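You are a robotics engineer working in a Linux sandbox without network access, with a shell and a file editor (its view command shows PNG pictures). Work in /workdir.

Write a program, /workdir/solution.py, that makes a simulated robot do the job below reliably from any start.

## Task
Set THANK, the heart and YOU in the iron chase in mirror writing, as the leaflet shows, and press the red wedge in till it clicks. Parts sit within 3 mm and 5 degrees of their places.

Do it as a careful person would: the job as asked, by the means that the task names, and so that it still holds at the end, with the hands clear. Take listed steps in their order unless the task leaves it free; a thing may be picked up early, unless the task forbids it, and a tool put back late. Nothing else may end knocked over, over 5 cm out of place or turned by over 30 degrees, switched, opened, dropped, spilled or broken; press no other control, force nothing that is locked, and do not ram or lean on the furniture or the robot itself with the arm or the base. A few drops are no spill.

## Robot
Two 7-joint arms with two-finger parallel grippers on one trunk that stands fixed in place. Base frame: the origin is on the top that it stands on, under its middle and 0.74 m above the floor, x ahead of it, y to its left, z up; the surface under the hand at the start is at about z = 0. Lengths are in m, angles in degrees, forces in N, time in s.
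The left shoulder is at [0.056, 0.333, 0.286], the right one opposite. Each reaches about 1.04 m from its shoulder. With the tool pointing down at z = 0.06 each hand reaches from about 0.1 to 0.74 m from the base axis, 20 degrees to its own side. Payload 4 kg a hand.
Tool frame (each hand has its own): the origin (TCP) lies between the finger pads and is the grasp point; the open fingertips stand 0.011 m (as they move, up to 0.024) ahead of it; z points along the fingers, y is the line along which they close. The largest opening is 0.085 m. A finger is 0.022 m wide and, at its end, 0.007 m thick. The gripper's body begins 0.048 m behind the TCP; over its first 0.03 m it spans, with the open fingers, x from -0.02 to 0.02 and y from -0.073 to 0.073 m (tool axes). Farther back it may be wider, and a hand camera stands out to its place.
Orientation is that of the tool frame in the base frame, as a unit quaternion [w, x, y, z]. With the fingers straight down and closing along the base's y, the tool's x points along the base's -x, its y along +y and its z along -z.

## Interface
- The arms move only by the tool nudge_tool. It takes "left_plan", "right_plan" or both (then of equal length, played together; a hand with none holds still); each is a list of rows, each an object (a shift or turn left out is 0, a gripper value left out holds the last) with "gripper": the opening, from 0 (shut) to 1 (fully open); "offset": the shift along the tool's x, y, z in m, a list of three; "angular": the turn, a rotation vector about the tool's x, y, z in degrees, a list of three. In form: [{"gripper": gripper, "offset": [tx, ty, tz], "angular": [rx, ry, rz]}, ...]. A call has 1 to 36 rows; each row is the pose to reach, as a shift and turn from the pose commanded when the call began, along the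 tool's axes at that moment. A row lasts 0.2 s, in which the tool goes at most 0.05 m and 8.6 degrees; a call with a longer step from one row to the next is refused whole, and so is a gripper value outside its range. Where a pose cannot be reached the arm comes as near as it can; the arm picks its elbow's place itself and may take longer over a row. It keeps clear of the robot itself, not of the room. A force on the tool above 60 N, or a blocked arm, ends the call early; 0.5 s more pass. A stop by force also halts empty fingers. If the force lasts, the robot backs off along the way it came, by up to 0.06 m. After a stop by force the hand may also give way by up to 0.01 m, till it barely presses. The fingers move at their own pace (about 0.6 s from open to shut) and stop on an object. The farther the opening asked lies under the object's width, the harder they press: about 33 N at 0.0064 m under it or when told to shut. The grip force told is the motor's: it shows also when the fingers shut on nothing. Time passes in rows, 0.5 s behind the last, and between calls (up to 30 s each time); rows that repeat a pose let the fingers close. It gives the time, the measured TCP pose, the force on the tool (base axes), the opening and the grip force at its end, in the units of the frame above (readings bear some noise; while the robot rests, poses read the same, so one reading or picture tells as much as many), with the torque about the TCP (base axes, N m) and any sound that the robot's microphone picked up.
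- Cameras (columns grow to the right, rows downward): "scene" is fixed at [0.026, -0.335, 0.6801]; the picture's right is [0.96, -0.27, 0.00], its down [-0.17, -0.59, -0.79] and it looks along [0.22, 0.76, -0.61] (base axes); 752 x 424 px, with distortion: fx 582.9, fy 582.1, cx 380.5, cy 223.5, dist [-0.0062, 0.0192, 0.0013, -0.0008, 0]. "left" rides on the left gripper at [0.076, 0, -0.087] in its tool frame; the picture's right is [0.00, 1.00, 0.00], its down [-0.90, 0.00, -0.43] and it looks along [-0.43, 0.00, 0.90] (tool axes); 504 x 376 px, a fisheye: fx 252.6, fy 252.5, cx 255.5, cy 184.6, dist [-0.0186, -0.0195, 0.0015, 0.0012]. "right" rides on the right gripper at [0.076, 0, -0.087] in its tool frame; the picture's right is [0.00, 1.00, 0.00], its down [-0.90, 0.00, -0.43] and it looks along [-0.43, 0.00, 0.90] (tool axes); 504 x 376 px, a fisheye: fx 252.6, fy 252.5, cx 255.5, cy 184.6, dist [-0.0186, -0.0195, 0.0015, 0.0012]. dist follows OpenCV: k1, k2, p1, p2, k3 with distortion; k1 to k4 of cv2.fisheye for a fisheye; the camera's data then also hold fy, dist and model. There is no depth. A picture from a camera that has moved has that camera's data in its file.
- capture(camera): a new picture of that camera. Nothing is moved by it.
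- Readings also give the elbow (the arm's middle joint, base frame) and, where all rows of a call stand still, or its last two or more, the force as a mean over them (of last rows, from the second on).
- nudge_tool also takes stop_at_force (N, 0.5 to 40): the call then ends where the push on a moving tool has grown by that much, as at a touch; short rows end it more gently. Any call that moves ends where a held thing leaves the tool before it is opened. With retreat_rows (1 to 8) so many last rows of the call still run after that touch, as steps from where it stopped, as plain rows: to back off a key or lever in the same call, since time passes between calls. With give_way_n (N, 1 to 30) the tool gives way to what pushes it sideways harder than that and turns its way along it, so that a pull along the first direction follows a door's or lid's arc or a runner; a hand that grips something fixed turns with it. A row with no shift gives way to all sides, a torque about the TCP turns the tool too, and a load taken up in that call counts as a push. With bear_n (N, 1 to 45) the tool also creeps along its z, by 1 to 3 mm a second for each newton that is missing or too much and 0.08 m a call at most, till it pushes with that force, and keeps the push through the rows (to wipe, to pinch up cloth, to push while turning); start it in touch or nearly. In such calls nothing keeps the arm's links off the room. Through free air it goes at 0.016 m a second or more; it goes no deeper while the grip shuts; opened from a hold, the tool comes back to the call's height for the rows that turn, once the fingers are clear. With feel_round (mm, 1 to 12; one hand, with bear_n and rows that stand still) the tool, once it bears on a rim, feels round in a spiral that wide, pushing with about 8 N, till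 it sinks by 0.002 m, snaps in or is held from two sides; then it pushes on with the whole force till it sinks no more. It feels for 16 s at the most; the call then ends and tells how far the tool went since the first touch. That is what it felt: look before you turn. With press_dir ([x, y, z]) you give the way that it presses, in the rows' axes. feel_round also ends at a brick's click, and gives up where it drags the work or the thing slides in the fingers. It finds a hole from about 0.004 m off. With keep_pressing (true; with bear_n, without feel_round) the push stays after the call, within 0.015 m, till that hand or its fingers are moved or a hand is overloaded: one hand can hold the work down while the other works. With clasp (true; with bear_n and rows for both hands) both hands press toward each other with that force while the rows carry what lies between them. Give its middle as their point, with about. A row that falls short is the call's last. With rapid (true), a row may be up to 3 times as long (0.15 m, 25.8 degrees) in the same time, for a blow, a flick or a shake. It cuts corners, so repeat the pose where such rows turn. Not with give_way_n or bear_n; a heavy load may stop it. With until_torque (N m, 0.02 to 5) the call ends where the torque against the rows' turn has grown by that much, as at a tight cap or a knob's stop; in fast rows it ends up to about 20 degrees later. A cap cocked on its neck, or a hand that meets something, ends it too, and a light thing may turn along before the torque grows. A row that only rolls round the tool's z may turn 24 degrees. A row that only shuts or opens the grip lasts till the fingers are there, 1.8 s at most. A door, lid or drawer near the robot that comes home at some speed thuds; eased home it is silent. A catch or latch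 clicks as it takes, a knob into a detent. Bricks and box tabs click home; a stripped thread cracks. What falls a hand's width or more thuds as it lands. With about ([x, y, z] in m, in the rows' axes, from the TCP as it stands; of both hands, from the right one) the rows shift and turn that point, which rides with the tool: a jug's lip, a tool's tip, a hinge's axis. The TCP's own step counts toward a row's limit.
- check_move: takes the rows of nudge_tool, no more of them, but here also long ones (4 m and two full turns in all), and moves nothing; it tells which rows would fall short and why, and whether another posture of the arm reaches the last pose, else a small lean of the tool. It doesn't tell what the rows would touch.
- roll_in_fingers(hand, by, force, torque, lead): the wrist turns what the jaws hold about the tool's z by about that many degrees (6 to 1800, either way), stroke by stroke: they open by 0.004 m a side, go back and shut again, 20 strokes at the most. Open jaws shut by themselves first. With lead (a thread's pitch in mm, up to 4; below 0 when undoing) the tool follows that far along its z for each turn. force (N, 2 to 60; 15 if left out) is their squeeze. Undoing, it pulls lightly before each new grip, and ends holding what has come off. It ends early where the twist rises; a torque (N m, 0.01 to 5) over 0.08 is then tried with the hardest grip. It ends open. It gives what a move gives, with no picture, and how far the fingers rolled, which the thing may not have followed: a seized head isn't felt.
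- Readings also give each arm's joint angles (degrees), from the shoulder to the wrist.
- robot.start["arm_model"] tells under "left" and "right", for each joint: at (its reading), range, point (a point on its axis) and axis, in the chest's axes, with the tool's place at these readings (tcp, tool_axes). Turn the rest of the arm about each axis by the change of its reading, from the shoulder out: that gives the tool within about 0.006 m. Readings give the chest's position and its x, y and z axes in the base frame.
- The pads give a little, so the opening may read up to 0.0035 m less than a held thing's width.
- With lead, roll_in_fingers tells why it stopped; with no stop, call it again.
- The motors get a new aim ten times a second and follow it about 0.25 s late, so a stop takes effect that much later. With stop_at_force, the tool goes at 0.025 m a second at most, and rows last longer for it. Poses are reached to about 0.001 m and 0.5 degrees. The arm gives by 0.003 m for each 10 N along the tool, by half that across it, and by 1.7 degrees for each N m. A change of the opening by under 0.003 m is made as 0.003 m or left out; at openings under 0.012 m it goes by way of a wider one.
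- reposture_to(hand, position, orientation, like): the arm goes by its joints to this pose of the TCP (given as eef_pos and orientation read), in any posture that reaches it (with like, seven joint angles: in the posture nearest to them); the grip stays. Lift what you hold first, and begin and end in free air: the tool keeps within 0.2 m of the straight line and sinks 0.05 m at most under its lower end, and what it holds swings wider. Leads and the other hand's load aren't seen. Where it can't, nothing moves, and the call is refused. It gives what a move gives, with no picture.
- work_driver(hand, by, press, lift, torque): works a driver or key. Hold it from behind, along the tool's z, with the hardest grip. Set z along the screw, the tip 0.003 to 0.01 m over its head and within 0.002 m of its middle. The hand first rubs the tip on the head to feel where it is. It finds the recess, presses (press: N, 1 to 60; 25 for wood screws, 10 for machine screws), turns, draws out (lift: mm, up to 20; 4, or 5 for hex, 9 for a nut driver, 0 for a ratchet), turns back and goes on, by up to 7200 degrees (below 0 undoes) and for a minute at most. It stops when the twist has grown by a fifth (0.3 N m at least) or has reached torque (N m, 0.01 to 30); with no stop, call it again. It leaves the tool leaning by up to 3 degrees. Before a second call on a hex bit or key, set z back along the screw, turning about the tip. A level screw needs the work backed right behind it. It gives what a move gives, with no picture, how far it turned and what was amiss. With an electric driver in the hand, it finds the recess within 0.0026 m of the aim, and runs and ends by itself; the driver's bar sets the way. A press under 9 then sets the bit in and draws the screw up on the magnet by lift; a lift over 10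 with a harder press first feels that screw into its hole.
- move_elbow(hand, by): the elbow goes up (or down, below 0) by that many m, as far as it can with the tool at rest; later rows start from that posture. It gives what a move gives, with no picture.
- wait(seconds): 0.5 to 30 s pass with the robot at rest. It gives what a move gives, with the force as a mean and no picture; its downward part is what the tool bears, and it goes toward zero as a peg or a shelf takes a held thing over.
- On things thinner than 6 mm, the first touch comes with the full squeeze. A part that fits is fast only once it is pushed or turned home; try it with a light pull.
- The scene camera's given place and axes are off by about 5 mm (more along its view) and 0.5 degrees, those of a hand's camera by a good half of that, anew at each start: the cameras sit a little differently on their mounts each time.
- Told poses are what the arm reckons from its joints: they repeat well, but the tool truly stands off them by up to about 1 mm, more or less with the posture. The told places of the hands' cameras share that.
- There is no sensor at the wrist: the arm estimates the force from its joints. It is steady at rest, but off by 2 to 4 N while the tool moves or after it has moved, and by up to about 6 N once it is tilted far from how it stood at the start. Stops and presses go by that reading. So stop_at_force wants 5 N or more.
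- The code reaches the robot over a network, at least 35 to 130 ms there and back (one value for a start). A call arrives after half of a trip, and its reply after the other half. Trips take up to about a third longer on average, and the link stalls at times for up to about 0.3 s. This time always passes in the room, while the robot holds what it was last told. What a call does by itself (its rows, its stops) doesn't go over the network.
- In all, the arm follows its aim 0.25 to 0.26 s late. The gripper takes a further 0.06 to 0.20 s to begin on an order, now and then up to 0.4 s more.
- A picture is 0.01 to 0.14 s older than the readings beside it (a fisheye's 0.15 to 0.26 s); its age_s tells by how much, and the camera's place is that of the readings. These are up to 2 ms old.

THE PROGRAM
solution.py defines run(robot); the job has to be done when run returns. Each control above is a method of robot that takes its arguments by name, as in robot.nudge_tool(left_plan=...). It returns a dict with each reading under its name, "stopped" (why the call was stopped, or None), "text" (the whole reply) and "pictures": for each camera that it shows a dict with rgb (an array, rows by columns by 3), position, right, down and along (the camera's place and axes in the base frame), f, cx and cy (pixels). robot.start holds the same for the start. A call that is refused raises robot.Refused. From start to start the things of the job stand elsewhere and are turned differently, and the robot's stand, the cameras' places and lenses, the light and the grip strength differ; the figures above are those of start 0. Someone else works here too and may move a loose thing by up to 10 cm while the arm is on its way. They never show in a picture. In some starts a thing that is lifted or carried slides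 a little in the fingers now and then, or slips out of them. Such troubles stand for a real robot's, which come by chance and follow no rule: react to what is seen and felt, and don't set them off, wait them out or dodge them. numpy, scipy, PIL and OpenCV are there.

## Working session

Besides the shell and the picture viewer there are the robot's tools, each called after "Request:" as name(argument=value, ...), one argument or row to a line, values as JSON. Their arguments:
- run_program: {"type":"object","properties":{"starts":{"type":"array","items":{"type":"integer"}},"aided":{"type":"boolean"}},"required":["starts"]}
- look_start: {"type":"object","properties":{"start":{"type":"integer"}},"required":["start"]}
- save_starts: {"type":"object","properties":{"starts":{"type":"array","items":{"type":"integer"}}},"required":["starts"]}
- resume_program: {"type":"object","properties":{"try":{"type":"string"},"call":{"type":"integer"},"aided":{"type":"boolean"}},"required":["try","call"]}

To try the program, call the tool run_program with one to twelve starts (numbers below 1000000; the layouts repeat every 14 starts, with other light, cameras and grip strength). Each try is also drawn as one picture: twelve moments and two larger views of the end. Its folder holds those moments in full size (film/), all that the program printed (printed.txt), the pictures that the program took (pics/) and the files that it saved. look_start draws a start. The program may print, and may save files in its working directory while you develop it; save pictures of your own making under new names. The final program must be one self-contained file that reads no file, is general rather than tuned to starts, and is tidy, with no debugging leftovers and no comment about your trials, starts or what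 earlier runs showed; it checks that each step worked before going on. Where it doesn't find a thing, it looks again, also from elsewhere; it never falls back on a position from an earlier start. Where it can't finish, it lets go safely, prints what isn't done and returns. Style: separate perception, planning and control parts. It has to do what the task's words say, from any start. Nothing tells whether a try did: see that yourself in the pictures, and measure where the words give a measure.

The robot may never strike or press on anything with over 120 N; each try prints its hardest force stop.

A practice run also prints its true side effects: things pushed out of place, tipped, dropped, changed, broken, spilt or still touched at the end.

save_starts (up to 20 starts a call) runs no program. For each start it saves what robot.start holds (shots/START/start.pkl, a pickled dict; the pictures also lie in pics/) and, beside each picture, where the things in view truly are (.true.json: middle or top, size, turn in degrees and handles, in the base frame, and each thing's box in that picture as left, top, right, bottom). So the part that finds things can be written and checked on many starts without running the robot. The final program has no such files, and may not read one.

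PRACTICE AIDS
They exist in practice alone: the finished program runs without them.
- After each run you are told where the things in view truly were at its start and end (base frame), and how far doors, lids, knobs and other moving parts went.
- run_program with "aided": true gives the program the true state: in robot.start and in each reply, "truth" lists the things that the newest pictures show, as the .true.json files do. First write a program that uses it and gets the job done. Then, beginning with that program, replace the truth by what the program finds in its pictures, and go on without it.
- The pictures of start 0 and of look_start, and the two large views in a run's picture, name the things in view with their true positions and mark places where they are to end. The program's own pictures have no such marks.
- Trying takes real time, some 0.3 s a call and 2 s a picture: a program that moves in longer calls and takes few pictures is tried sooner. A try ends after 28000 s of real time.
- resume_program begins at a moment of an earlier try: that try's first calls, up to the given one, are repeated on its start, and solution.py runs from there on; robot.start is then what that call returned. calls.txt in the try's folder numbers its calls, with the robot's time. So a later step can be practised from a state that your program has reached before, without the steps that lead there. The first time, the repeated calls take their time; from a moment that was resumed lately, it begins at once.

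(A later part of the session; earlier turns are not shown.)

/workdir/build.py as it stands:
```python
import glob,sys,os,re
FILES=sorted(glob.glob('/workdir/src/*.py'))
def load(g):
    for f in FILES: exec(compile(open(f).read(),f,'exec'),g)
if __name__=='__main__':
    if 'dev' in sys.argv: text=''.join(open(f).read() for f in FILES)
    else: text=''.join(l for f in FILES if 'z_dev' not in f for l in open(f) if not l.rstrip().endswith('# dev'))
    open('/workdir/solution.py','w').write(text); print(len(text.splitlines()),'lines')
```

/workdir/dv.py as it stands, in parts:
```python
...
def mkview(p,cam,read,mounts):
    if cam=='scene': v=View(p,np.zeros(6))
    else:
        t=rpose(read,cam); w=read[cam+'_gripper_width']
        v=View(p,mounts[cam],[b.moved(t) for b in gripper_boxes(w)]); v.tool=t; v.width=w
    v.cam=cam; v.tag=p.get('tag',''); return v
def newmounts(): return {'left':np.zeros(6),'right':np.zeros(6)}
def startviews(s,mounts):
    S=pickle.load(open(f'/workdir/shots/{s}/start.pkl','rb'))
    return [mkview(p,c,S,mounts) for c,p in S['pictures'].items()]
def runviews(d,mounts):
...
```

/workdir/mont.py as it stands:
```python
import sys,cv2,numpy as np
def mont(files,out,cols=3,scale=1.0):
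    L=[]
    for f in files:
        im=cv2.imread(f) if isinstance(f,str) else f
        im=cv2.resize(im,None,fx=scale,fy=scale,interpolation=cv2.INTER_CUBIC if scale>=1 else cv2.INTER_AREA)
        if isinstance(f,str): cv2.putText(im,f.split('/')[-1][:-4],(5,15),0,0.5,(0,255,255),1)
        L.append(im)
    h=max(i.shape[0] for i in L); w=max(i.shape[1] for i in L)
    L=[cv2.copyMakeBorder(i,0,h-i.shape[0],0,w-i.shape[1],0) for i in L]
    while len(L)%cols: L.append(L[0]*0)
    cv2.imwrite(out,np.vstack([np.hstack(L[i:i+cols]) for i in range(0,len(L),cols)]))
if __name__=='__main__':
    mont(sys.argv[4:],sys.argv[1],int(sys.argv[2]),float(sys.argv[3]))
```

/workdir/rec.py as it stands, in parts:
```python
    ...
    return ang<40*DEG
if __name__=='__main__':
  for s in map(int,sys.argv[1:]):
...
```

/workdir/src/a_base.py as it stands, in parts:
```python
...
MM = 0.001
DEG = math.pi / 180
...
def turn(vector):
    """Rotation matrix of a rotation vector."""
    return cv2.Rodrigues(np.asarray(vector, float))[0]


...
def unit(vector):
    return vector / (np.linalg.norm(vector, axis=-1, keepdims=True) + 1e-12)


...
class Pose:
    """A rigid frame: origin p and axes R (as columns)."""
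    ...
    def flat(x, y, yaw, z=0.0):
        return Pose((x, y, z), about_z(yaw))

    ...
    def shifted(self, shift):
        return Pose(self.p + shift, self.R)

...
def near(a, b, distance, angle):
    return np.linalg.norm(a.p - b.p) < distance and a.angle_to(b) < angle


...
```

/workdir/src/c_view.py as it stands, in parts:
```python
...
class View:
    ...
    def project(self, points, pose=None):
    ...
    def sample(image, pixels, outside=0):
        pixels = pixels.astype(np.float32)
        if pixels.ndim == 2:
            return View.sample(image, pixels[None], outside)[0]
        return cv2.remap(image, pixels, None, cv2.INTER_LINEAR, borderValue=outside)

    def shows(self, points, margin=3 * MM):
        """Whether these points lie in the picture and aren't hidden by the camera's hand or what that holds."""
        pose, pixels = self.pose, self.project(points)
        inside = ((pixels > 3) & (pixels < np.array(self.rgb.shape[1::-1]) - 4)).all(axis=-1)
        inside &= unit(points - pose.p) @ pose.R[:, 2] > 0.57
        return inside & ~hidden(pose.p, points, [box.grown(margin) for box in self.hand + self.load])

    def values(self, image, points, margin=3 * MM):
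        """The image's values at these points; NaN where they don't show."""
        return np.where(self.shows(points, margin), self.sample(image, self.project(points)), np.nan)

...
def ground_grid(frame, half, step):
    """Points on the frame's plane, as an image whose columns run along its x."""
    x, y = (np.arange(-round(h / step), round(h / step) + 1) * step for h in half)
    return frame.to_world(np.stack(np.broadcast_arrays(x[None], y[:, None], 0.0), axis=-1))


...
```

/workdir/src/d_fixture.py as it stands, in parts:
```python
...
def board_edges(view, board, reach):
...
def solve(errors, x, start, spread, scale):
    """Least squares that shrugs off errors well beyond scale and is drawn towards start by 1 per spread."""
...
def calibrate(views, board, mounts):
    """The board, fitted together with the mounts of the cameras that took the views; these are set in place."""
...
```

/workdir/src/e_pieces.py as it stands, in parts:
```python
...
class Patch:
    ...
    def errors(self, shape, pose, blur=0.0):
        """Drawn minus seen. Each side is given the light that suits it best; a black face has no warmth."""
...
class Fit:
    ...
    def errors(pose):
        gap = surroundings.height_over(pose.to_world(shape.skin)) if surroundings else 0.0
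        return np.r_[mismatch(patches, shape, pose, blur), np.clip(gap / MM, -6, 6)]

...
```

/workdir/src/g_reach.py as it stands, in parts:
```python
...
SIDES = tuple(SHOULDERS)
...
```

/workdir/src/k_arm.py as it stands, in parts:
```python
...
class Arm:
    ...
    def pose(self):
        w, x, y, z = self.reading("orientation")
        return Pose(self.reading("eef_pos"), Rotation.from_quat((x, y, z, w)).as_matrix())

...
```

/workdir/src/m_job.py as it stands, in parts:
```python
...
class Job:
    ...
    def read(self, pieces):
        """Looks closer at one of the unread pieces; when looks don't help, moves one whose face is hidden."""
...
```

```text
truly, at the end (base frame, m): letter t block middle [0.255, 0.202, 0.026], turned -90.0 degrees; letter h block middle [0.395, 0.009, 0.021], turned 137.0 degrees; letter a block middle [0.144, 0.184, 0.016], turned -92.0 degrees; letter n block middle [0.348, 0.623, 0.016], turned -177.0 degrees; letter k block middle [0.294, 0.604, 0.021], turned 108.0 degrees; heart block middle [0.326, 0.485, 0.021], turned -87.0 degrees; letter y block middle [0.181, 0.295, 0.021], turned 145.0 degrees; letter o block middle [0.183, 0.608, 0.021], turned -113.0 degrees; letter u block middle [0.35, -0.006, 0.021], turned -85.0 degrees; locking wedge middle [0.246, 0.116, 0.019], turned -160.0 degrees; letter s block middle [0.326, 0.115, 0.021], turned -87.0 degrees; letter e block middle [0.261, 0.555, 0.021], turned -2.0 degrees; yellow rainbow t-shirt middle [0.294, -0.249, 0.033], its own corners (two of the hem, then the upper outer ends) [[0.228, -0.252, 0.002], [0.284, -0.254, 0.001], [0.322, -0.347, 0.001], [0.236, -0.171, 0.006]], the middle of its top edge [0.377, -0.255, 0.002], 20% lying open; wood type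 leaflet middle [0.5, 0.3, 0.133], turned -90.0 degrees; wood type project board middle [0.276, 0.3, 0.005], turned -90.0 degrees; iron chase middle [0.256, 0.3, 0.017], turned -90.0 degrees
Traceback (most recent call last):
  File "solution.py", line 2008, in run
    try: _run(r)
         ~~~~^^^
  File "solution.py", line 1951, in run
    job.do()
    ~~~~~~^^
  File "solution.py", line 1779, in do
    if self.next_action():
       ~~~~~~~~~~~~~~~~^^
  File "solution.py", line 1796, in next_action
    self.work_on(scene.still_to_set()[0])
    ~~~~~~~~~~~~^^^^^^^^^^^^^^^^^^^^^^^^^
  File "solution.py", line 1811, in work_on
    self.bring(piece)
    ~~~~~~~~~~^^^^^^^
  File "solution.py", line 1899, in bring
    if self.clear_away(in_the_way(scene, piece)) or self.move(piece, may_set=piece.fit.level is not None):
                                                    ~~~~~~~~~^^^^^^^^^^^^^^^^^^^^^^^^^^^^^^^^^^^^^^^^^^^^
  File "solution.py", line 1914, in move
    if step and hands.pick(piece, step, way):
                ~~~~~~~~~~^^^^^^^^^^^^^^^^^^
  File "solution.py", line 1593, in pick
    if not scene.confirm(piece, self.look()) or scene.is_set(piece) != was_set:
                                ~~~~~~~~~^^
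  File "solution.py", line 1562, in look
    return self.take_in(self.arm.look())
           ~~~~~~~~~~~~^^^^^^^^^^^^^^^^^
  File "solution.py", line 1556, in take_in
    if self.scene.chase_gone(view):
       ~~~~~~~~~~~~~~~~~~~~~^^^^^^
  File "solution.py", line 1035, in chase_gone
    green = view.values(view.green, rim[np.linalg.norm(rim - view.pose.p, axis=1) < 0.3])
  File "solution.py", line 330, in values
    return np.where(self.shows(points, margin), self.sample(image, self.project(points)), np.nan)
                                                ~~~~~~~~~~~^^^^^^^^^^^^^^^^^^^^^^^^^^^^^
  File "solution.py", line 318, in sample
    return View.sample(image, pixels[None], outside)[0]
           ~~~~~~~~~~~^^^^^^^^^^^^^^^^^^^^^^^^^^^^^^
  File "solution.py", line 319, in sample
    return cv2.remap(image, pixels, None, cv2.INTER_LINEAR, borderValue=outside)
           ~~~~~~~~~^^^^^^^^^^^^^^^^^^^^^^^^^^^^^^^^^^^^^^^^^^^^^^^^^^^^^^^^^^^^
cv2.error: OpenCV(4.12.0) /io/opencv/modules/imgproc/src/imgwarp.cpp:1703: error: (-215:Assertion failed) !_map1.empty() in function 'remap'
```

```bash
cd /workdir && python3 - <<'EOF'
def sub(f,a,b,n=1):
    s=open(f).read(); assert s.count(a)>=1,(f,a); open(f,'w').write(s.replace(a,b) if n==0 else s.replace(a,b,n))
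sub('src/f_scene.py','''        green = view.values(view.green, rim[np.linalg.norm(rim - view.pose.p, axis=1) < 0.3])
''','''        green = view.values(view.green, rim)[np.linalg.norm(rim - view.pose.p, axis=1) < 0.3]
''')
EOF
(export OMP_NUM_THREADS=1 OPENBLAS_NUM_THREADS=1; nohup python3 snap.py 013_start37 013_start35 013_start30 013_start28 013_start29 013_start39 > v/snapA.txt 2>&1 & nohup python3 snap.py 013_start31 013_start33 013_start34 013_start38 013_start32 013_start36 > v/snapB.txt 2>&1 &) ; wc -l runs/013_*/log.txt; grep -v "identify\|over rim" runs/013_start37/log.txt | sed -n 8,60p | cut -c1-170
```

```text
   117 runs/013_start28/log.txt
   156 runs/013_start29/log.txt
   240 runs/013_start30/log.txt
   695 runs/013_start31/log.txt
    37 runs/013_start32/log.txt
   332 runs/013_start33/log.txt
   113 runs/013_start34/log.txt
   449 runs/013_start35/log.txt
    14 runs/013_start36/log.txt
   615 runs/013_start37/log.txt
   167 runs/013_start38/log.txt
    26 runs/013_start39/log.txt
  2961 total
100 slid: err[0.1, 1.4, 1.0] a0.4 F[2.5, 4.4, 0.6] [] 
104 confirm: T d[0.8, -0.1, -0.0] r[0.0, -0.0, 0.1] miss0.08 vis0.92
104 action: --- H pieces w?hK?YONSKUEAT
107 confirm: wedge d[-0.1, -0.8, 0.0] r[0.0, 0.0, -0.3] miss0.02 vis0.93
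107 action: --- H pieces whK?YONSKUEAT
107 action: --- H pieces whK?YONSKUEAT
107 step: K[130.0, 348.0, 10.0] up[1.0, 0.0, 0.0] y0 L0 right w28 tilt 30>30 to K[261.0, 104.0, 20.0] up[1.0, 0.0, 0.0] y0 L9
116 confirm: K d[0.0, -0.2, 0.6] r[0.8, 0.0, 0.0] miss0.07 vis0.98
124 picked: K err[0.7, -0.3, -0.2] short0.4 w27.9
132 hold: K d[-1.8, -0.0, -0.8] r[-0.0, -12.3, 0.0] cost 63/67
136 stopped: right [0.3, 0.1, 3.0] F[1.8, -0.2, 1.3] stopped in row 10 (right hand): the force on the tool changed by as much as was asked; the commanded pose now 
136 touch: err[0.3, 0.1, 0.0] a0.3 F[1.8, -0.2, 1.3] [] 
139 confirm: K d[-0.0, 0.9, 1.5] r[-0.4, -0.0, -0.0] miss0.01 vis0.92
139 action: --- H pieces whYONSKUEATK?
148 confirm: K d[-0.0, -0.6, -0.1] r[-0.7, 0.0, 0.0] miss0.06 vis0.93
148 action: --- H pieces whYONSKUEATK?
148 step: K[262.0, 103.0, 20.0] up[1.0, 0.0, 0.0] y106 L9 right w28 tilt 45>45 to K[336.0, 224.0, 20.0] up[0.0, 0.0, 1.0] y180 L9
152 confirm: K d[0.0, -0.2, -0.7] r[-1.2, -0.0, -0.0] miss0.06 vis0.90
152 action: --- H pieces whYONSKUEATK?
152 step: K[262.0, 103.0, 20.0] up[1.0, -0.0, -0.0] y-74 L9 right w28 tilt 45>45 to K[336.0, 224.0, 20.0] up[0.0, 0.0, 1.0] y180 L9
157 confirm: K d[0.0, 0.0, 1.0] r[-1.5, 0.0, 0.0] miss0.06 vis0.90
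157 action: --- H pieces whYONSKUEATK?
157 step: K[262.0, 103.0, 20.0] up[1.0, 0.0, 0.0] y106 L9 right w28 tilt 45>45 to K[336.0, 224.0, 20.0] up[0.0, 0.0, 1.0] y180 L9
161 confirm: K d[-0.0, 0.0, 1.1] r[-0.9, -0.0, -0.0] miss0.07 vis0.90
161 action: --- H pieces whYONSKUEATK?
161 step: K[262.0, 103.0, 20.0] up[1.0, -0.0, -0.0] y-74 L9 right w28 tilt 45>45 to K[336.0, 224.0, 20.0] up[0.0, 0.0, 1.0] y180 L9
166 confirm: K d[0.0, -0.0, 0.9] r[-1.3, 0.0, 0.0] miss0.07 vis0.90
166 action: --- H pieces whYONSKUEATK?
166 step: K[262.0, 103.0, 20.0] up[1.0, 0.0, 0.0] y106 L9 right w28 tilt 45>45 to K[336.0, 224.0, 20.0] up[0.0, 0.0, 1.0] y180 L9
170 confirm: K d[-0.0, 0.0, 0.9] r[-1.3, -0.0, -0.0] miss0.07 vis0.90
170 action: --- H pieces whYONSKUEATK?
170 step: K[262.0, 103.0, 20.0] up[1.0, -0.0, -0.0] y-74 L9 right w28 tilt 45>45 to K[336.0, 224.0, 20.0] up[0.0, 0.0, 1.0] y180 L9
175 confirm: K d[0.0, 0.0, 0.9] r[-1.2, 0.0, 0.0] miss0.07 vis0.90
175 action: --- H pieces whYONSKUEATK?
175 step: K[262.0, 103.0, 20.0] up[1.0, 0.0, 0.0] y106 L9 right w28 tilt 45>45 to K[336.0, 224.0, 20.0] up[0.0, 0.0, 1.0] y180 L9
179 confirm: K d[-0.0, -0.1, 0.8] r[-0.1, -0.0, -0.0] miss0.07 vis0.90
179 action: --- H pieces whYONSKUEATK?
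179 step: K[262.0, 103.0, 20.0] up[1.0, -0.0, -0.0] y-74 L9 right w28 tilt 45>45 to K[336.0, 224.0, 20.0] up[0.0, 0.0, 1.0] y180 L9
184 confirm: K d[0.0, 0.1, 1.0] r[-1.3, 0.0, 0.0] miss0.07 vis0.90
184 action: --- H pieces whYONSKUEATK?
184 step: K[262.0, 103.0, 20.0] up[1.0, 0.0, 0.0] y106 L9 right w28 tilt 45>45 to K[336.0, 224.0, 20.0] up[0.0, 0.0, 1.0] y180 L9
188 confirm: K d[-0.0, 0.1, 1.0] r[-1.2, -0.0, -0.0] miss0.07 vis0.90
188 action: --- H pieces whYONSKUEATK?
188 step: K[262.0, 103.0, 20.0] up[1.0, -0.0, -0.0] y-74 L9 right w28 tilt 45>45 to K[336.0, 224.0, 20.0] up[0.0, 0.0, 1.0] y180 L9
192 confirm: K d[0.0, 0.0, 0.9] r[-1.3, 0.0, 0.0] miss0.07 vis0.90
192 action: --- H pieces whYONSKUEATK?
192 step: K[262.0, 103.0, 20.0] up[1.0, 0.0, 0.0] y106 L9 right w28 tilt 45>45 to K[336.0, 224.0, 20.0] up[0.0, 0.0, 1.0] y180 L9
197 confirm: K d[-0.0, 0.0, 0.9] r[-1.3, -0.0, -0.0] miss0.06 vis0.90
197 action: --- H pieces whYONSKUEATK?
197 step: K[262.0, 103.0, 20.0] up[1.0, -0.0, -0.0] y-74 L9 right w28 tilt 45>45 to K[336.0, 224.0, 20.0] up[0.0, 0.0, 1.0] y180 L9
201 confirm: K d[0.0, -0.0, 1.0] r[-1.3, 0.0, 0.0] miss0.07 vis0.90
201 action: --- H pieces whYONSKUEATK?
201 step: K[262.0, 103.0, 20.0] up[1.0, 0.0, 0.0] y106 L9 right w28 tilt 45>45 to K[336.0, 224.0, 20.0] up[0.0, 0.0, 1.0] y180 L9
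```

```bash
cd /workdir && grep "identify" runs/013_start37/log.txt | sed -n 14,28p | cut -c1-130; echo; grep -v "over rim" runs/013_start31/log.txt | sed -n 22,75p | cut -c1-150 | sed 's/stopped in row.*//'
```

```text
104 identify: T[256.0, 201.0, 26.0] up[-0.0, 0.0, 1.0] y-88 L14 n1 miss0.08 rival Y 2.82
107 identify: wedge[392.0, 10.0, 19.0] up[0.0, 0.0, 1.0] y53 L9 n3 miss0.02 rival wedge 1.64
116 identify: K[129.0, 347.0, 10.0] up[1.0, 0.0, 0.0] y0 L0 n4 miss0.04 rival N 1.05
132 identify: heart[237.0, -182.0, 14.0] up[0.0, 1.0, 0.0] y-24 L0 n1 miss0.52 rival heart 1.01
139 identify: heart[239.0, -183.0, 14.0] up[0.0, 1.0, 0.0] y49 L0 n1 miss0.52 rival heart 1.01
139 identify: K[262.0, 103.0, 20.0] up[1.0, -0.0, -0.0] y-74 L9 n1 miss0.01 rival K 1.02
148 identify: K[262.0, 103.0, 20.0] up[1.0, 0.0, 0.0] y106 L9 n2 miss0.03 rival K 0.80
152 identify: K[262.0, 103.0, 20.0] up[1.0, -0.0, -0.0] y-74 L9 n3 miss0.04 rival H 0.98
157 identify: K[262.0, 103.0, 20.0] up[1.0, 0.0, 0.0] y106 L9 n4 miss0.04 rival H 1.00
161 identify: K[262.0, 103.0, 20.0] up[1.0, -0.0, -0.0] y-74 L9 n4 miss0.04 rival H 0.98
166 identify: K[262.0, 103.0, 20.0] up[1.0, 0.0, 0.0] y106 L9 n4 miss0.04 rival H 1.01
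170 identify: K[262.0, 103.0, 20.0] up[1.0, -0.0, -0.0] y-74 L9 n4 miss0.04 rival H 1.01
175 identify: K[262.0, 103.0, 20.0] up[1.0, 0.0, 0.0] y106 L9 n4 miss0.04 rival H 1.01
179 identify: K[262.0, 103.0, 20.0] up[1.0, -0.0, -0.0] y-74 L9 n4 miss0.04 rival H 1.01
184 identify: K[262.0, 103.0, 20.0] up[1.0, 0.0, 0.0] y106 L9 n4 miss0.04 rival H 1.01

109 confirm: T d[-1.6, -0.3, 0.0] r[0.0, 0.0, 0.0] miss0.05 vis0.92
109 identify: T[256.0, 206.0, 26.0] up[-0.0, -0.0, 1.0] y-90 L14 n1 miss0.05 rival Y 3.70
109 action: --- H pieces Yhw?N?OSKENAUT
115 confirm: wedge d[0.8, -0.5, 0.0] r[0.0, 0.0, 2.9] miss0.05 vis0.92
115 identify: wedge[190.0, 258.0, 19.0] up[0.0, 0.0, 1.0] y-157 L9 n4 miss0.05 rival wedge 1.37
115 action: --- H pieces YhwN?OSKENAUT
129 confirm: N d[0.1, 0.0, 4.0] r[0.0, 0.5, 0.0] miss0.18 vis1.00
129 identify: K[126.0, 147.0, 14.0] up[0.0, 1.0, 0.0] y-106 L0 n4 miss0.04 rival K 1.02
129 action: --- H pieces YhwK?OSKENAUT
145 confirm: K d[-0.4, 0.0, 10.4] r[0.0, 4.9, 0.0] miss0.24 vis1.00
145 identify: H[126.0, 148.0, 14.0] up[0.0, 1.0, 0.0] y-107 L0 n1 miss0.15 rival U 1.22
145 action: --- H pieces YhwHOSKENAUT
148 check: right hand would fall short: row 9, 10, 11, 12, 13, 14, 15, 16, 17, 18, 19, 20, 21 (row 9: the arm would meet the other arm; short by 0.006
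148 check: right hand would fall short: row 10, 11, 12, 13, 14, 15, 16, 17, 18, 19, 20, 21, 22 (row 10: the arm would meet the other arm; short by 0.0
148 check: right hand would fall short: row 9, 10, 11, 12, 13, 14, 15, 16, 17, 18, 19, 20, 21 (row 9: the arm would meet the other arm; short by 0.006
148 check: right hand would fall short: row 10, 11, 12, 13, 14, 15, 16, 17, 18, 19, 20, 21, 22 (row 10: the arm would meet the other arm; short by 0.0
148 step: H[126.0, 148.0, 14.0] up[0.0, 1.0, 0.0] y-107 L0 right w22 tilt 45>45 to H[321.0, 166.0, 20.0] up[0.0, 0.0, 1.0] y90 L9
152 gone: H[126.0, 148.0, 14.0] up[0.0, 1.0, 0.0] y-107 L0 [0.15]
152 identify: heart[240.0, -166.0, 14.0] up[0.0, 1.0, 0.0] y71 L0 n1 miss0.61 rival heart 1.04
152 action: --- H pieces YhwOSKENAUT
158 identify: H[127.0, 147.0, 14.0] up[0.0, 1.0, 0.0] y-16 L0 n1 miss0.02 rival Y 1.00
158 action: --- H pieces YhwOSKENAUTH?
170 confirm: H d[0.5, 0.0, 3.6] r[0.0, -0.2, 0.0] miss0.16 vis1.00
170 identify: U[126.0, 146.0, 14.0] up[0.0, 1.0, 0.0] y-104 L0 n2 miss0.04 rival H 1.37
170 action: --- H pieces YhwOSKENAUTU?
185 confirm: U d[-1.7, 0.0, 1.5] r[0.0, -6.2, 0.0] miss0.20 vis0.95
185 identify: U[126.0, 147.0, 14.0] up[0.0, 1.0, 0.0] y-108 L0 n3 miss0.09 rival H 0.95
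185 action: --- H pieces YhwOSKENAUTU?
194 confirm: U d[-1.1, 0.0, -0.1] r[0.0, 2.0, 0.0] miss0.03 vis0.98
194 identify: U[126.0, 148.0, 14.0] up[0.0, 1.0, 0.0] y-105 L0 n4 miss0.07 rival H 0.93
194 action: --- H pieces YhwOSKENAUTU?
199 confirm: U d[-0.6, 0.0, 0.3] r[0.0, -1.8, 0.0] miss0.05 vis1.00
199 identify: U[126.0, 148.0, 14.0] up[0.0, 1.0, 0.0] y-105 L0 n4 miss0.08 rival H 0.95
199 action: --- H pieces YhwOSKENAUTU?
203 check: right hand would fall short: row 24, 25, 26, 27, 28, 29, 30 (row 24: the arm would meet the robot's body; short by 0.013 m and 7.0 degrees;
203 step: U[126.0, 148.0, 14.0] up[0.0, 1.0, 0.0] y-105 L0 right w20 tilt 15>15 to U[186.0, 121.0, 23.0] up[0.0, 1.0, 0.0] y-120 L9
207 confirm: U d[-0.2, 0.0, -0.3] r[0.0, -0.8, 0.0] miss0.03 vis0.93
207 identify: U[126.0, 148.0, 14.0] up[0.0, 1.0, 0.0] y-105 L0 n4 miss0.08 rival H 0.95
214 picked: U err[0.1, -0.3, -0.3] short0.5 w21.6
217 hold: U d[0.0, 0.4, 0.3] r[-3.8, -0.0, 0.0] cost 23/26
222 stopped: right [-0.8, 0.1, 2.1] F[1.2, -0.5, 1.4] 
222 touch: err[-0.8, 0.1, -0.9] a0.2 F[1.2, -0.5, 1.4] [] 
225 confirm: U d[-2.2, -0.0, -0.2] r[0.0, -0.3, 0.0] miss0.02 vis0.93
225 identify: U[186.0, 124.0, 23.0] up[0.0, 1.0, 0.0] y-121 L9 n1 miss0.03 rival T 0.73
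225 action: --- H pieces YhwOSKENAUTU?
237 confirm: U d[2.8, -0.0, -0.5] r[-0.0, -3.9, -0.0] miss0.02 vis0.95
237 identify: H[187.0, 123.0, 23.0] up[0.0, 1.0, 0.0] y151 L9 n2 miss0.04 rival K 0.98
237 action: --- H pieces YhwOSKENAUTH?
244 identify: heart[242.0, -174.0, 14.0] up[0.0, 1.0, 0.0] y-49 L0 n1 miss0.41 rival heart 1.00
244 identify: heart[290.0, -183.0, 14.0] up[0.0, 1.0, 0.0] y-41 L0 n1 miss0.51 rival heart 1.00
244 confirm: H d[-0.9, 0.0, 2.4] r[0.0, 0.1, 0.0] miss0.10 vis0.91
244 identify: H[186.0, 123.0, 23.0] up[0.0, 1.0, 0.0] y-120 L9 n3 miss0.04 rival K 0.93
244 action: --- H pieces YhwOSKENAUTH?
256 identify: heart[240.0, -173.0, 14.0] up[0.0, -1.0, 0.0] y-112 L0 n1 miss0.50 rival heart 1.00
```

```bash
cd /workdir && cat v/snapA.txt v/snapB.txt; grep -v "over rim\|action\|heart\|stopped\|check\|touch" runs/013_start31/log.txt | sed -n 58,110p | cut -c1-140
```

```text
282 identify: H[186.0, 123.0, 23.0] up[-0.0, 1.0, 0.0] y-120 L9 n1 miss0.19 rival N 1.45
282 step: H[186.0, 123.0, 23.0] up[0.0, 1.0, -0.0] y-120 L9 right w22 tilt 45>45 to H[321.0, 166.0, 20.0] up[0.0, 0.0, 1.0] y90 L9
286 confirm: H d[0.4, -0.0, -0.0] r[-0.0, -5.4, 0.0] miss0.21 vis0.92
286 identify: H[186.0, 122.0, 23.0] up[-0.0, 1.0, 0.0] y-125 L9 n2 miss0.20 rival N 1.38
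292 picked: H err[-0.8, -0.5, 12.6] short12.6 w34.3
292 confirm: H d[0.7, -0.0, 0.4] r[-0.0, -4.1, 0.0] miss0.25 vis0.90
292 identify: H[186.0, 121.0, 23.0] up[-0.0, 1.0, 0.0] y-129 L9 n1 miss0.24 rival H 1.59
304 step: H[186.0, 121.0, 23.0] up[0.0, 1.0, -0.0] y-129 L9 left w22 tilt 15>15 to H[321.0, 541.0, 23.0] up[0.0, 1.0, 0.0] y-30 L9
309 confirm: H d[0.1, -0.0, -1.1] r[0.0, 10.4, -0.0] miss0.02 vis0.94
309 identify: H[187.0, 121.0, 23.0] up[-0.0, 1.0, 0.0] y-119 L9 n1 miss0.02 rival K 0.89
316 picked: H err[0.3, -0.3, 0.5] short0.7 w21.6
321 hold: H d[0.0, -0.4, -0.4] r[4.8, -0.0, -0.0] cost 24/26
329 confirm: H d[-0.5, -0.0, -0.8] r[0.0, -0.8, 0.0] miss0.02 vis0.94
329 identify: H[321.0, 542.0, 23.0] up[0.0, 1.0, 0.0] y-30 L9 n1 miss0.02 rival H 4.01
335 confirm: H d[0.3, -0.0, 3.8] r[0.0, 0.6, 0.0] miss0.02 vis0.94
335 identify: H[320.0, 540.0, 23.0] up[-0.0, 1.0, -0.0] y-30 L9 n2 miss0.06 rival T 0.80
346 confirm: H d[-3.0, -0.0, -0.8] r[-0.0, 2.0, -0.0] miss0.03 vis0.94
346 identify: H[320.0, 540.0, 23.0] up[0.0, 1.0, 0.0] y-30 L9 n3 miss0.06 rival H 1.00
354 confirm: H d[1.9, -0.0, 0.7] r[0.0, 1.1, 0.0] miss0.04 vis0.94
354 identify: H[320.0, 540.0, 23.0] up[-0.0, 1.0, -0.0] y-31 L9 n4 miss0.07 rival U 0.97
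359 confirm: H d[0.3, -0.0, -2.8] r[-0.0, 0.9, -0.0] miss0.03 vis0.94
359 identify: H[320.0, 540.0, 23.0] up[0.0, 1.0, 0.0] y-31 L9 n4 miss0.07 rival U 0.96
364 step: H[320.0, 540.0, 23.0] up[0.0, 1.0, 0.0] y-31 L9 left w22 tilt 0>0 to H[321.0, 541.0, 23.0] up[0.0, 1.0, 0.0] y-30 L9
367 confirm: H d[0.2, 0.0, -1.7] r[0.0, 1.2, 0.0] miss0.02 vis0.96
367 identify: H[320.0, 540.0, 23.0] up[-0.0, 1.0, -0.0] y-31 L9 n4 miss0.07 rival U 0.99
374 picked: H err[0.5, 0.9, -0.2] short0.2 w21.6
377 hold: H d[-0.0, 0.3, 0.4] r[7.4, -0.0, -0.0] cost 43/45
385 confirm: H d[-0.6, -0.0, -0.8] r[0.0, -0.8, 0.0] miss0.02 vis0.96
385 identify: H[321.0, 543.0, 23.0] up[0.0, 1.0, 0.0] y-30 L9 n1 miss0.02 rival K 0.98
391 confirm: H d[0.3, -0.0, 3.3] r[-0.0, -1.4, -0.0] miss0.02 vis0.95
391 identify: H[321.0, 542.0, 23.0] up[-0.0, 1.0, -0.0] y-30 L9 n2 miss0.05 rival T 0.87
402 confirm: H d[-3.3, -0.0, -0.3] r[-0.0, 1.6, -0.0] miss0.03 vis0.94
402 identify: H[320.0, 542.0, 23.0] up[0.0, 1.0, 0.0] y-30 L9 n3 miss0.06 rival K 0.99
410 confirm: H d[2.9, -0.0, 0.3] r[-0.0, -0.7, -0.0] miss0.04 vis0.94
410 identify: H[321.0, 542.0, 23.0] up[-0.0, 1.0, -0.0] y-30 L9 n4 miss0.06 rival U 0.99
415 confirm: H d[0.4, -0.0, -3.1] r[0.0, -0.5, 0.0] miss0.03 vis0.94
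415 identify: H[321.0, 541.0, 23.0] up[0.0, 1.0, 0.0] y-31 L9 n4 miss0.07 rival U 1.01
421 step: H[321.0, 541.0, 23.0] up[0.0, 1.0, 0.0] y-31 L9 left w22 tilt 0>0 to H[321.0, 541.0, 23.0] up[0.0, 1.0, 0.0] y-30 L9
423 confirm: H d[0.2, 0.0, -1.4] r[0.0, 0.2, 0.0] miss0.02 vis0.96
423 identify: H[321.0, 541.0, 23.0] up[-0.0, 1.0, -0.0] y-31 L9 n4 miss0.07 rival U 0.98
430 picked: H err[0.4, 0.1, -0.1] short0.5 w21.6
433 hold: H d[-0.0, 0.2, 0.3] r[13.3, 0.0, 0.0] cost 47/49
441 confirm: H d[-0.3, 0.0, -1.4] r[-0.0, -0.6, -0.0] miss0.02 vis0.96
441 identify: H[322.0, 543.0, 23.0] up[-0.0, 1.0, -0.0] y-31 L9 n1 miss0.02 rival K 0.88
447 confirm: H d[-0.1, 0.0, 3.1] r[0.0, -0.2, 0.0] miss0.02 vis0.94
447 identify: H[321.0, 541.0, 23.0] up[0.0, 1.0, 0.0] y-31 L9 n2 miss0.05 rival H 1.19
454 confirm: H d[0.1, 0.0, -3.4] r[-0.0, -0.1, -0.0] miss0.03 vis0.94
454 identify: H[322.0, 542.0, 23.0] up[-0.0, 1.0, -0.0] y-31 L9 n3 miss0.06 rival T 0.85
460 confirm: H d[2.3, 0.0, 0.9] r[-0.0, 0.8, -0.0] miss0.04 vis0.94
460 identify: H[321.0, 542.0, 23.0] up[0.0, 1.0, 0.0] y-31 L9 n4 miss0.06 rival K 0.93
468 confirm: H d[-3.3, 0.0, -0.3] r[0.0, 3.5, 0.0] miss0.04 vis0.94
468 identify: H[321.0, 542.0, 23.0] up[-0.0, 1.0, -0.0] y-31 L9 n4 miss0.07 rival U 0.99
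475 step: H[321.0, 542.0, 23.0] up[-0.0, 1.0, -0.0] y-31 L9 left w22 tilt 0>0 to H[321.0, 541.0, 23.0] up[0.0, 1.0, 0.0] y-30 L9
```

```bash
cd /workdir && ls runs/013_start31/pics | wc -l; ls runs/013_start31/pics | sed -n 1,6p; top -bn1 | head -12; cat v/snapA.txt v/snapB.txt
```

```text
442
000_left.json
000_left.png
000_right.json
000_right.png
000_scene.json
000_scene.png
top - 18:35:36 up  3:31,  0 users,  load average: 0.95, 0.23, 0.21
Tasks: 81 total, 3 running, 78 sleep, 0 d-sleep, 0 stopped, 0 zombie
%Cpu(s):100.0 us,  0.0 sy,  0.0 ni,  0.0 id,  0.0 wa,  0.0 hi,  0.0 si,  0.0 st 
MiB Mem :   3984.7 total,   2694.9 free,   1012.7 used,    510.8 buff/cache     
MiB Swap:      0.0 total,      0.0 free,      0.0 used.   2972.0 avail Mem 

  PID USER      PR  NI    VIRT    RES    SHR S  %CPU  %MEM     TIME+ COMMAND
 3663 agent     20   0  727420 353928  51608 R  98.1   8.7   0:33.67 python3.13
 3664 agent     20   0  779816 406184  51368 R  98.1  10.0   0:33.49 python3.13
    1 root      10 -10   65368  13332  10076 S   0.0   0.3   0:41.09 process_a+
    2 root      20   0       0      0      0 S   0.0   0.0   0:00.00 kthreadd
    3 root      20   0       0      0      0 S   0.0   0.0   0:00.00 pool_work+
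```

```bash
cd /workdir && cat > peek.py <<'EOF'
# peek.py run t0 t1 x y z [half_mm] : crops of the captures round a point
from dv import *
def caps(run,t0,t1):
    out=[]; last=None
    start,log=pickle.load(open(f'/workdir/runs/{run}/log.pkl','rb')); last=dict(start)
    for n,k,r in log:
        if 'left_eef_pos' in r: last=r
        if n=='capture' and t0<=r.get('clock',last['clock'])<=t1:
            v=mkview(r['pictures'][k['camera']],k['camera'],last,newmounts()); v.t=r.get('clock',last['clock']); out.append(v)
    return out
def crop(v,p,half=0.035,n=200):
    along=unit(p-v.pose.p); right=unit(np.cross(v.pose.R[:,1],along)); R=np.stack([right,np.cross(along,right),along],1)
    im=v.sample(v.rgb,v.project(ground_grid(Pose(p,R),(half,half),2*half/n)))[:,:,::-1]; im=np.uint8(255*(im/255.)**0.7).copy()
    cv2.putText(im,f"{v.t:.0f} b{math.atan2(-along[1],-along[0])/DEG:.0f} s{math.acos(-along[2])/DEG:.0f} d{np.linalg.norm(p-v.pose.p)*1e3:.0f}",(2,12),0,0.42,(0,255,255),1); return im
if __name__=='__main__':
    ims=[]
    for spec in sys.argv[1:]:
        a=spec.split(','); p=np.array(list(map(float,a[3:6])))*MM
        ims+=[crop(v,p,float(a[6])*MM if len(a)>6 else 0.035) for v in caps(a[0],float(a[1]),float(a[2])) if v.shows(p[None],-0.01)[0]]
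    mont(ims,'v/peek.png',6)
EOF
export OMP_NUM_THREADS=1 OPENBLAS_NUM_THREADS=1; python3 peek.py 013_start31,328,368,321,541,23 013_start31,224,283,186,123,23 013_start37,138,153,262,103,20
```

```text
(no output)
```

View /workdir/v/peek.png

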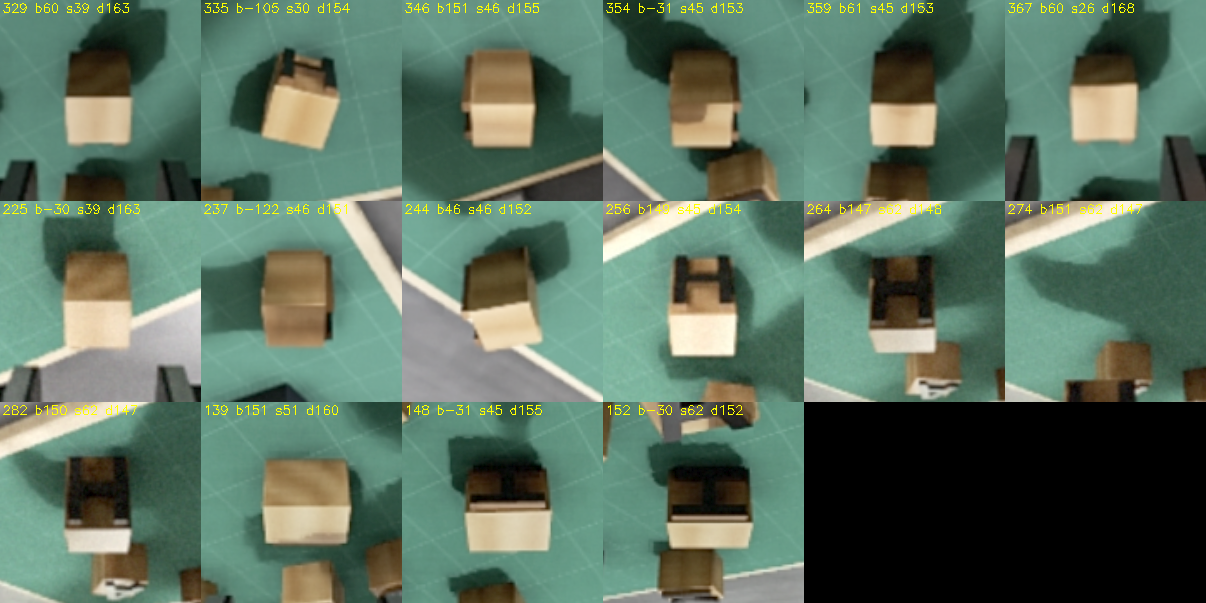

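```bash
cd /workdir && export OMP_NUM_THREADS=1 OPENBLAS_NUM_THREADS=1; cat v/snapA.txt v/snapB.txt; grep -v "over rim\|action\|heart" runs/013_start31/log.txt | awk '$1>=256 && $1<=282' | cut -c1-150; cat > t.py <<'EOF'
from peek import *
for run in sys.argv[1:]:
    V=caps(run,0,400); m=newmounts()
    for v in V: v.mount=m[v.cam]
    S=V[:9]; y0=0.2 if int(run.split('start')[1])%14 in(1,7,8) else 0.3
    b=calibrate(S,Pose.flat(0.276,y0,-math.pi/2),list(m.values()))
    f=lambda:{k:np.r_[x[:3]*1e3,x[3:]/DEG].round(2).tolist() for k,x in m.items()}
    print(run,''.join(v.cam[0] for v in S),b.p[:2]*1e3,round(b.yaw/DEG,2),f())
    out=[]
    for v in V[9:40]:
        E=board_edges(v,b,4); e=np.concatenate([x.errors(b)*np.sign(x.normals[:,1]) for x in E]); w=np.concatenate([np.abs(x.normals[:,1]) for x in E])>0.7
        out.append(f"{v.cam[0]}{math.acos(-v.pose.R[2,2])/DEG:.0f}:{np.median(e[w]) if w.any() else 0:.1f}")
    print(' '.join(out))
    b=calibrate(V[:40],b,list(m.values())); print('  all',b.p[:2]*1e3,round(b.yaw/DEG,2),f())
EOF
python3 t.py 013_start31 013_start37 013_start30 013_start29
```

```text
256 confirm: H d[-0.0, 0.0, 0.7] r[0.0, -2.4, 0.0] miss0.12 vis0.84
256 identify: H[186.0, 123.0, 23.0] up[0.0, 1.0, 0.0] y-121 L9 n4 miss0.06 rival N 1.18
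261 check: right hand would fall short: row 5, 6, 7, 8, 9, 10, 11, 12, 13, 14, 15, 16, 17, 18, 19, 20 (row 5: the arm would meet the other arm; short 
261 check: right hand would fall short: row 5, 6, 7, 8, 9, 10, 11, 12, 13, 14, 15, 16, 17, 18, 19, 20, 21 (row 5: the arm would meet the other arm; sh
261 check: right hand would fall short: row 5, 6, 7, 8, 9, 10, 11, 12, 13, 14, 15, 16, 17, 18, 19, 20 (row 5: the arm would meet the other arm; short 
261 check: right hand would fall short: row 12, 13, 14, 15, 16, 17, 18, 19, 20, 21 (row 12: the arm would meet the robot's body; short by 0.005 m and 
261 step: H[186.0, 123.0, 23.0] up[0.0, 1.0, 0.0] y-123 L9 right w22 tilt 45>45 to H[321.0, 166.0, 20.0] up[0.0, 0.0, 1.0] y90 L9
264 confirm: H d[0.2, 0.0, -1.1] r[0.0, -0.3, 0.0] miss0.13 vis0.92
264 identify: H[186.0, 123.0, 23.0] up[0.0, 1.0, 0.0] y-122 L9 n4 miss0.06 rival N 1.20
271 picked: H err[0.4, 0.2, 0.7] short1.2 w21.6
274 hold: H d[-0.0, 0.1, -0.0] r[-6.1, 0.0, 0.0] cost 56/59
278 touch: err[-0.2, 0.2, 0.5] a0.2 F[-7.4, 2.3, 2.6] [] 
282 confirm: H d[-0.5, 0.0, 0.1] r[-0.0, -2.4, 0.0] miss0.18 vis0.90
282 identify: H[186.0, 123.0, 23.0] up[-0.0, 1.0, 0.0] y-120 L9 n1 miss0.19 rival N 1.45
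282 check: right hand would fall short: row 4, 5, 6, 7, 8, 9, 10, 11, 12, 13, 14, 15, 16, 17, 18 (row 4: the arm would meet the other arm; short by 0.
282 check: right hand would fall short: row 11, 12, 13, 14, 15, 16, 17, 18, 19 (row 11: the arm would meet the robot's body; short by 0.013 m and 7.0 
282 check: right hand would fall short: row 4, 6, 8, 9, 10, 11, 12, 13 (row 4: the arm would meet the other arm; short by 0.007 m and 6.0 degrees; ano
282 check: right hand would fall short: row 11, 12, 13, 14, 15, 16, 17, 18, 19 (row 11: the arm would meet the robot's body; short by 0.011 m and 6.0 
282 step: H[186.0, 123.0, 23.0] up[0.0, 1.0, -0.0] y-120 L9 right w22 tilt 45>45 to H[321.0, 166.0, 20.0] up[0.0, 0.0, 1.0] y90 L9
013_start31 rrrrrrrll [276.17 301.39] -90.03 {'left': [0.64, 0.61, -5.34, 0.02, 0.06, -0.07], 'right': [0.45, -0.63, -0.69, -0.09, 0.07, 0.08]}
r26:-0.2 r26:0.1 r25:0.0 r56:-0.0 l55:1.1 r56:-0.3 r70:-0.3 r25:0.3 l56:1.1 r56:-0.1 r56:-0.1 r55:0.2 r41:0.1 r40:0.1 r41:0.1 l56:1.4 l55:0.6 r56:-0.0 r71:-0.0 r70:0.1 r71:0.4 r71:0.0 r71:0.2 l41:1.1 l40:0.3 l41:0.1 l40:3.0 l56:1.6 l56:1.1 l55:0.7 l25:-0.2
  all [275.96 301.12] -89.98 {'left': [0.01, 1.91, -4.69, 0.12, 0.14, -0.18], 'right': [0.44, -0.81, -0.65, -0.17, 0.07, 0.03]}
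013_start37 rrrrrrrll [276.04 298.75] -90.04 {'left': [5.27, 0.44, -3.32, -0.07, 0.17, -0.21], 'right': [-1.44, -0.68, -0.68, 0.11, -0.18, -0.17]}
r25:0.0 r25:-0.2 r26:-0.1 r56:-0.4 r55:0.1 r55:-0.0 r55:-0.2 r55:0.0 r70:-0.3 r70:-0.1 r70:-0.0 r70:-0.0 r70:-0.0 r70:-0.0 r70:-0.0 r70:-0.0 r70:-0.0 r70:-0.0 r70:-0.0 r70:-0.0 r70:-0.0 r70:-0.0 r70:-0.0 r70:-0.0 r70:-0.0 r70:-0.1 r70:-0.0 r70:-0.0 r70:-0.0 r70:-0.0 r70:0.0
  all [276.18 298.8 ] -90.03 {'left': [5.35, 0.41, -3.38, -0.06, 0.17, -0.2], 'right': [-1.53, -1.13, -0.78, -0.02, -0.14, -0.14]}
013_start30 rrrrrrrll [275.37 300.7 ] -89.98 {'left': [-3.11, 1.11, -8.53, -0.07, 0.35, -0.33], 'right': [-0.51, 1.82, -0.0, -0.15, 0.16, 0.01]}
r26:-0.0 r25:0.7 r26:0.1 r26:0.3 r26:-0.1 r26:0.2 r26:0.2 r26:0.2 r26:-0.1 l25:-0.3 l25:2.3 l25:2.6 r26:0.1 r26:-0.2 r25:-0.0 l26:1.0 l26:0.5 l26:0.8 r25:-0.0 r26:0.1 r26:-0.2 r26:0.2 r26:0.5 r14:-0.2 r14:0.3 r26:0.1 r16:0.4 r26:0.5 r26:-0.1 r26:-0.1 r25:0.2
  all [275.29 300.54] -89.97 {'left': [-3.19, 2.83, -8.09, 0.2, 0.33, -0.36], 'right': [-0.74, 1.76, 0.22, -0.2, 0.18, -0.0]}
013_start29 rrrrrrrrl [275.61 199.71] -89.96 {'left': [-1.73, 0.76, -7.92, -0.1, 0.05, -0.02], 'right': [1.47, 1.36, 0.45, -0.51, 0.19, -0.28]}
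r26:0.0 r26:-0.1 r26:-0.3 r26:-0.1 r26:-0.3 r26:-0.5 l56:0.2 l40:0.1 l26:-1.0 l55:2.4 l70:2.6 l56:-0.1 l26:-1.5 l55:2.2 l55:2.5 l55:-0.4 r41:0.1 l71:2.9 l40:1.4 l71:2.4 l71:2.3 l25:1.1 l26:-1.9 l26:-2.3 l55:1.3 l56:-0.7 l55:1.3 l56:-0.5 l55:1.9 l40:1.5 l25:-0.0
  all [276.3  199.48] -90.0 {'left': [-1.12, 1.12, -5.91, 0.03, 0.18, 0.12], 'right': [2.1, 1.03, 0.43, -0.54, 0.15, -0.19]}
```

```bash
cd /workdir && export OMP_NUM_THREADS=1 OPENBLAS_NUM_THREADS=1; cat v/snapA.txt v/snapB.txt; grep -h "entry" runs/013_*/log.txt | awk '{print $(NF-1),$NF}' | sort | uniq -c; cat > t.py <<'EOF'
from peek import *
def run1(run):
    V=caps(run,0,700); m=newmounts()
    for v in V: v.mount=m[v.cam]; v.t0=v.told
    y0=0.2 if int(run.split('start')[1])%14 in(1,7,8) else 0.3
    b=calibrate(V[:9],Pose.flat(0.276,y0,-math.pi/2),list(m.values())); b=Pose.flat(0.276,y0,-math.pi/2)
    for cam in SIDES:
        W=[]
        for v in V:
            if v.cam==cam and not any(near(v.told,w.told,0.02,10*DEG) for w in W): W.append(v)
        W=W[:24]; n=len(W)
        if n<8: continue
        x=np.r_[m[cam],np.zeros(6)]; spread=np.r_[[2*MM,2*MM,4*MM]+[0.3*DEG]*3,[1.5*MM]*3,[0.1*DEG]*3]
        def setx(x):
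            m[cam][:]=x[:6]
            for v in W: v.told=Pose(v.t0.p+x[6:9],turn(x[9:12])@v.t0.R)
        def errors(x):
            setx(x); return np.concatenate([e.errors(b) for e in edges])
        for reach in (7,5,4,3,2):
            setx(x); edges=[e for v in W for e in board_edges(v,b,reach)]; x=solve(errors,x,x*0,spread,reach/5)
        e=errors(x); print(run,cam,n,'mount',np.r_[x[:3]*1e3,x[3:6]/DEG],'base',np.r_[x[6:9]*1e3,x[9:]/DEG],'med',np.median(np.abs(e)).round(2))
        offs=[]
        for v in W:
            t=v.told; E=board_edges(v,b,3)
            def er(y): v.told=t.shifted(y); return np.concatenate([e.errors(b) for e in E])
            y=solve(er,np.zeros(3),np.zeros(3),np.ones(3)*MM,0.5); offs.append(np.r_[y*1e3,np.median(np.abs(er(y))),len(er(y))])
        offs=np.array(offs); print('   per view sd',offs[:,:3].std(0),'max',np.abs(offs[:,:3]).max(0),'res',np.median(offs[:,3]).round(2),offs[:,3].max().round(2),'n',offs[:,4].min())
for run in sys.argv[1:]: run1(run)
EOF
python3 t.py 013_start31 013_start29 013_start30 013_start35 013_start33
```

```text
     10 [-0.0007, 0.0025]
     10 [-0.0014, 0.0025]
     10 [-0.0021, 0.0025]
     53 [0.0, 0.0025]
      2 [0.0, 0.0]
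     10 [0.0007, 0.0025]
     10 [0.0014, 0.0025]
     10 [0.0021, 0.0025]
013_start31 left 12 mount [ 0.44  1.57 -3.83  0.11  0.03 -0.1 ] base [ 0.41 -0.01  0.7  -0.1   0.02  0.02] med 0.19
   per view sd [0.08 0.15 0.08] max [0.15 0.38 0.13] res 0.18 0.23 n 115.0
013_start31 right 20 mount [ 0.42 -0.42 -0.9  -0.07  0.07  0.04] base [-0.15 -1.01 -0.16 -0.1   0.    0.  ] med 0.21
   per view sd [0.19 0.12 0.12] max [0.55 0.28 0.23] res 0.19 0.5 n 105.0
013_start29 left 22 mount [-1.26 -0.68 -5.88 -0.27  0.17  0.22] base [-0.37  0.68  1.25 -0.02  0.13  0.06] med 0.25
   per view sd [0.15 0.14 0.15] max [0.38 0.33 0.34] res nan nan n 0.0
013_start29 right 16 mount [ 1.16  1.09  0.87 -0.55  0.27 -0.25] base [ 0.69  0.47  0.28 -0.03  0.08 -0.01] med 0.25
   per view sd [0.14 0.15 0.14] max [0.25 0.33 0.32] res 0.22 0.24 n 165.0
013_start30 left 11 mount [-2.99  0.56 -6.66 -0.23  0.43 -0.39] base [ 0.4   0.18  1.28  0.07 -0.08 -0.15] med 0.24
   per view sd [0.2  0.18 0.14] max [0.51 0.31 0.25] res 0.19 0.22 n 137.0
013_start30 right 24 mount [-0.42  1.21  0.51 -0.28  0.16 -0.09] base [ 0.24 -1.02  0.45  0.08 -0.09 -0.11] med 0.24
   per view sd [0.18 0.15 0.13] max [0.57 0.32 0.27] res 0.22 0.51 n 149.0
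013_start35 right 10 mount [-0.71 -0.39  1.68 -0.03  0.26 -0.01] base [-0.51  0.46  0.83  0.08  0.04 -0.12] med 0.24
   per view sd [0.19 0.16 0.16] max [0.38 0.39 0.36] res 0.21 0.24 n 103.0
013_start33 left 18 mount [ 1.3  -0.85 -7.17  0.11 -0.06 -0.09] base [ 0.47  0.07  0.33  0.02 -0.03 -0.03] med 0.22
   per view sd [0.22 0.29 0.16] max [0.66 0.5  0.37] res 0.18 0.25 n 58.0
013_start33 right 24 mount [ 0.92  0.44 -5.2  -0.15  0.07  0.07] base [ 0.38 -0.57  0.33  0.02  0.    0.03] med 0.2
   per view sd [0.1  0.16 0.14] max [0.22 0.32 0.28] res 0.17 0.24 n 62.0
numpy/_core/fromnumeric.py:3860: RuntimeWarning: Mean of empty slice.
  return _methods._mean(a, axis=axis, dtype=dtype,
numpy/_core/_methods.py:144: RuntimeWarning: invalid value encountered in scalar divide
  ret = ret.dtype.type(ret / rcount)
```

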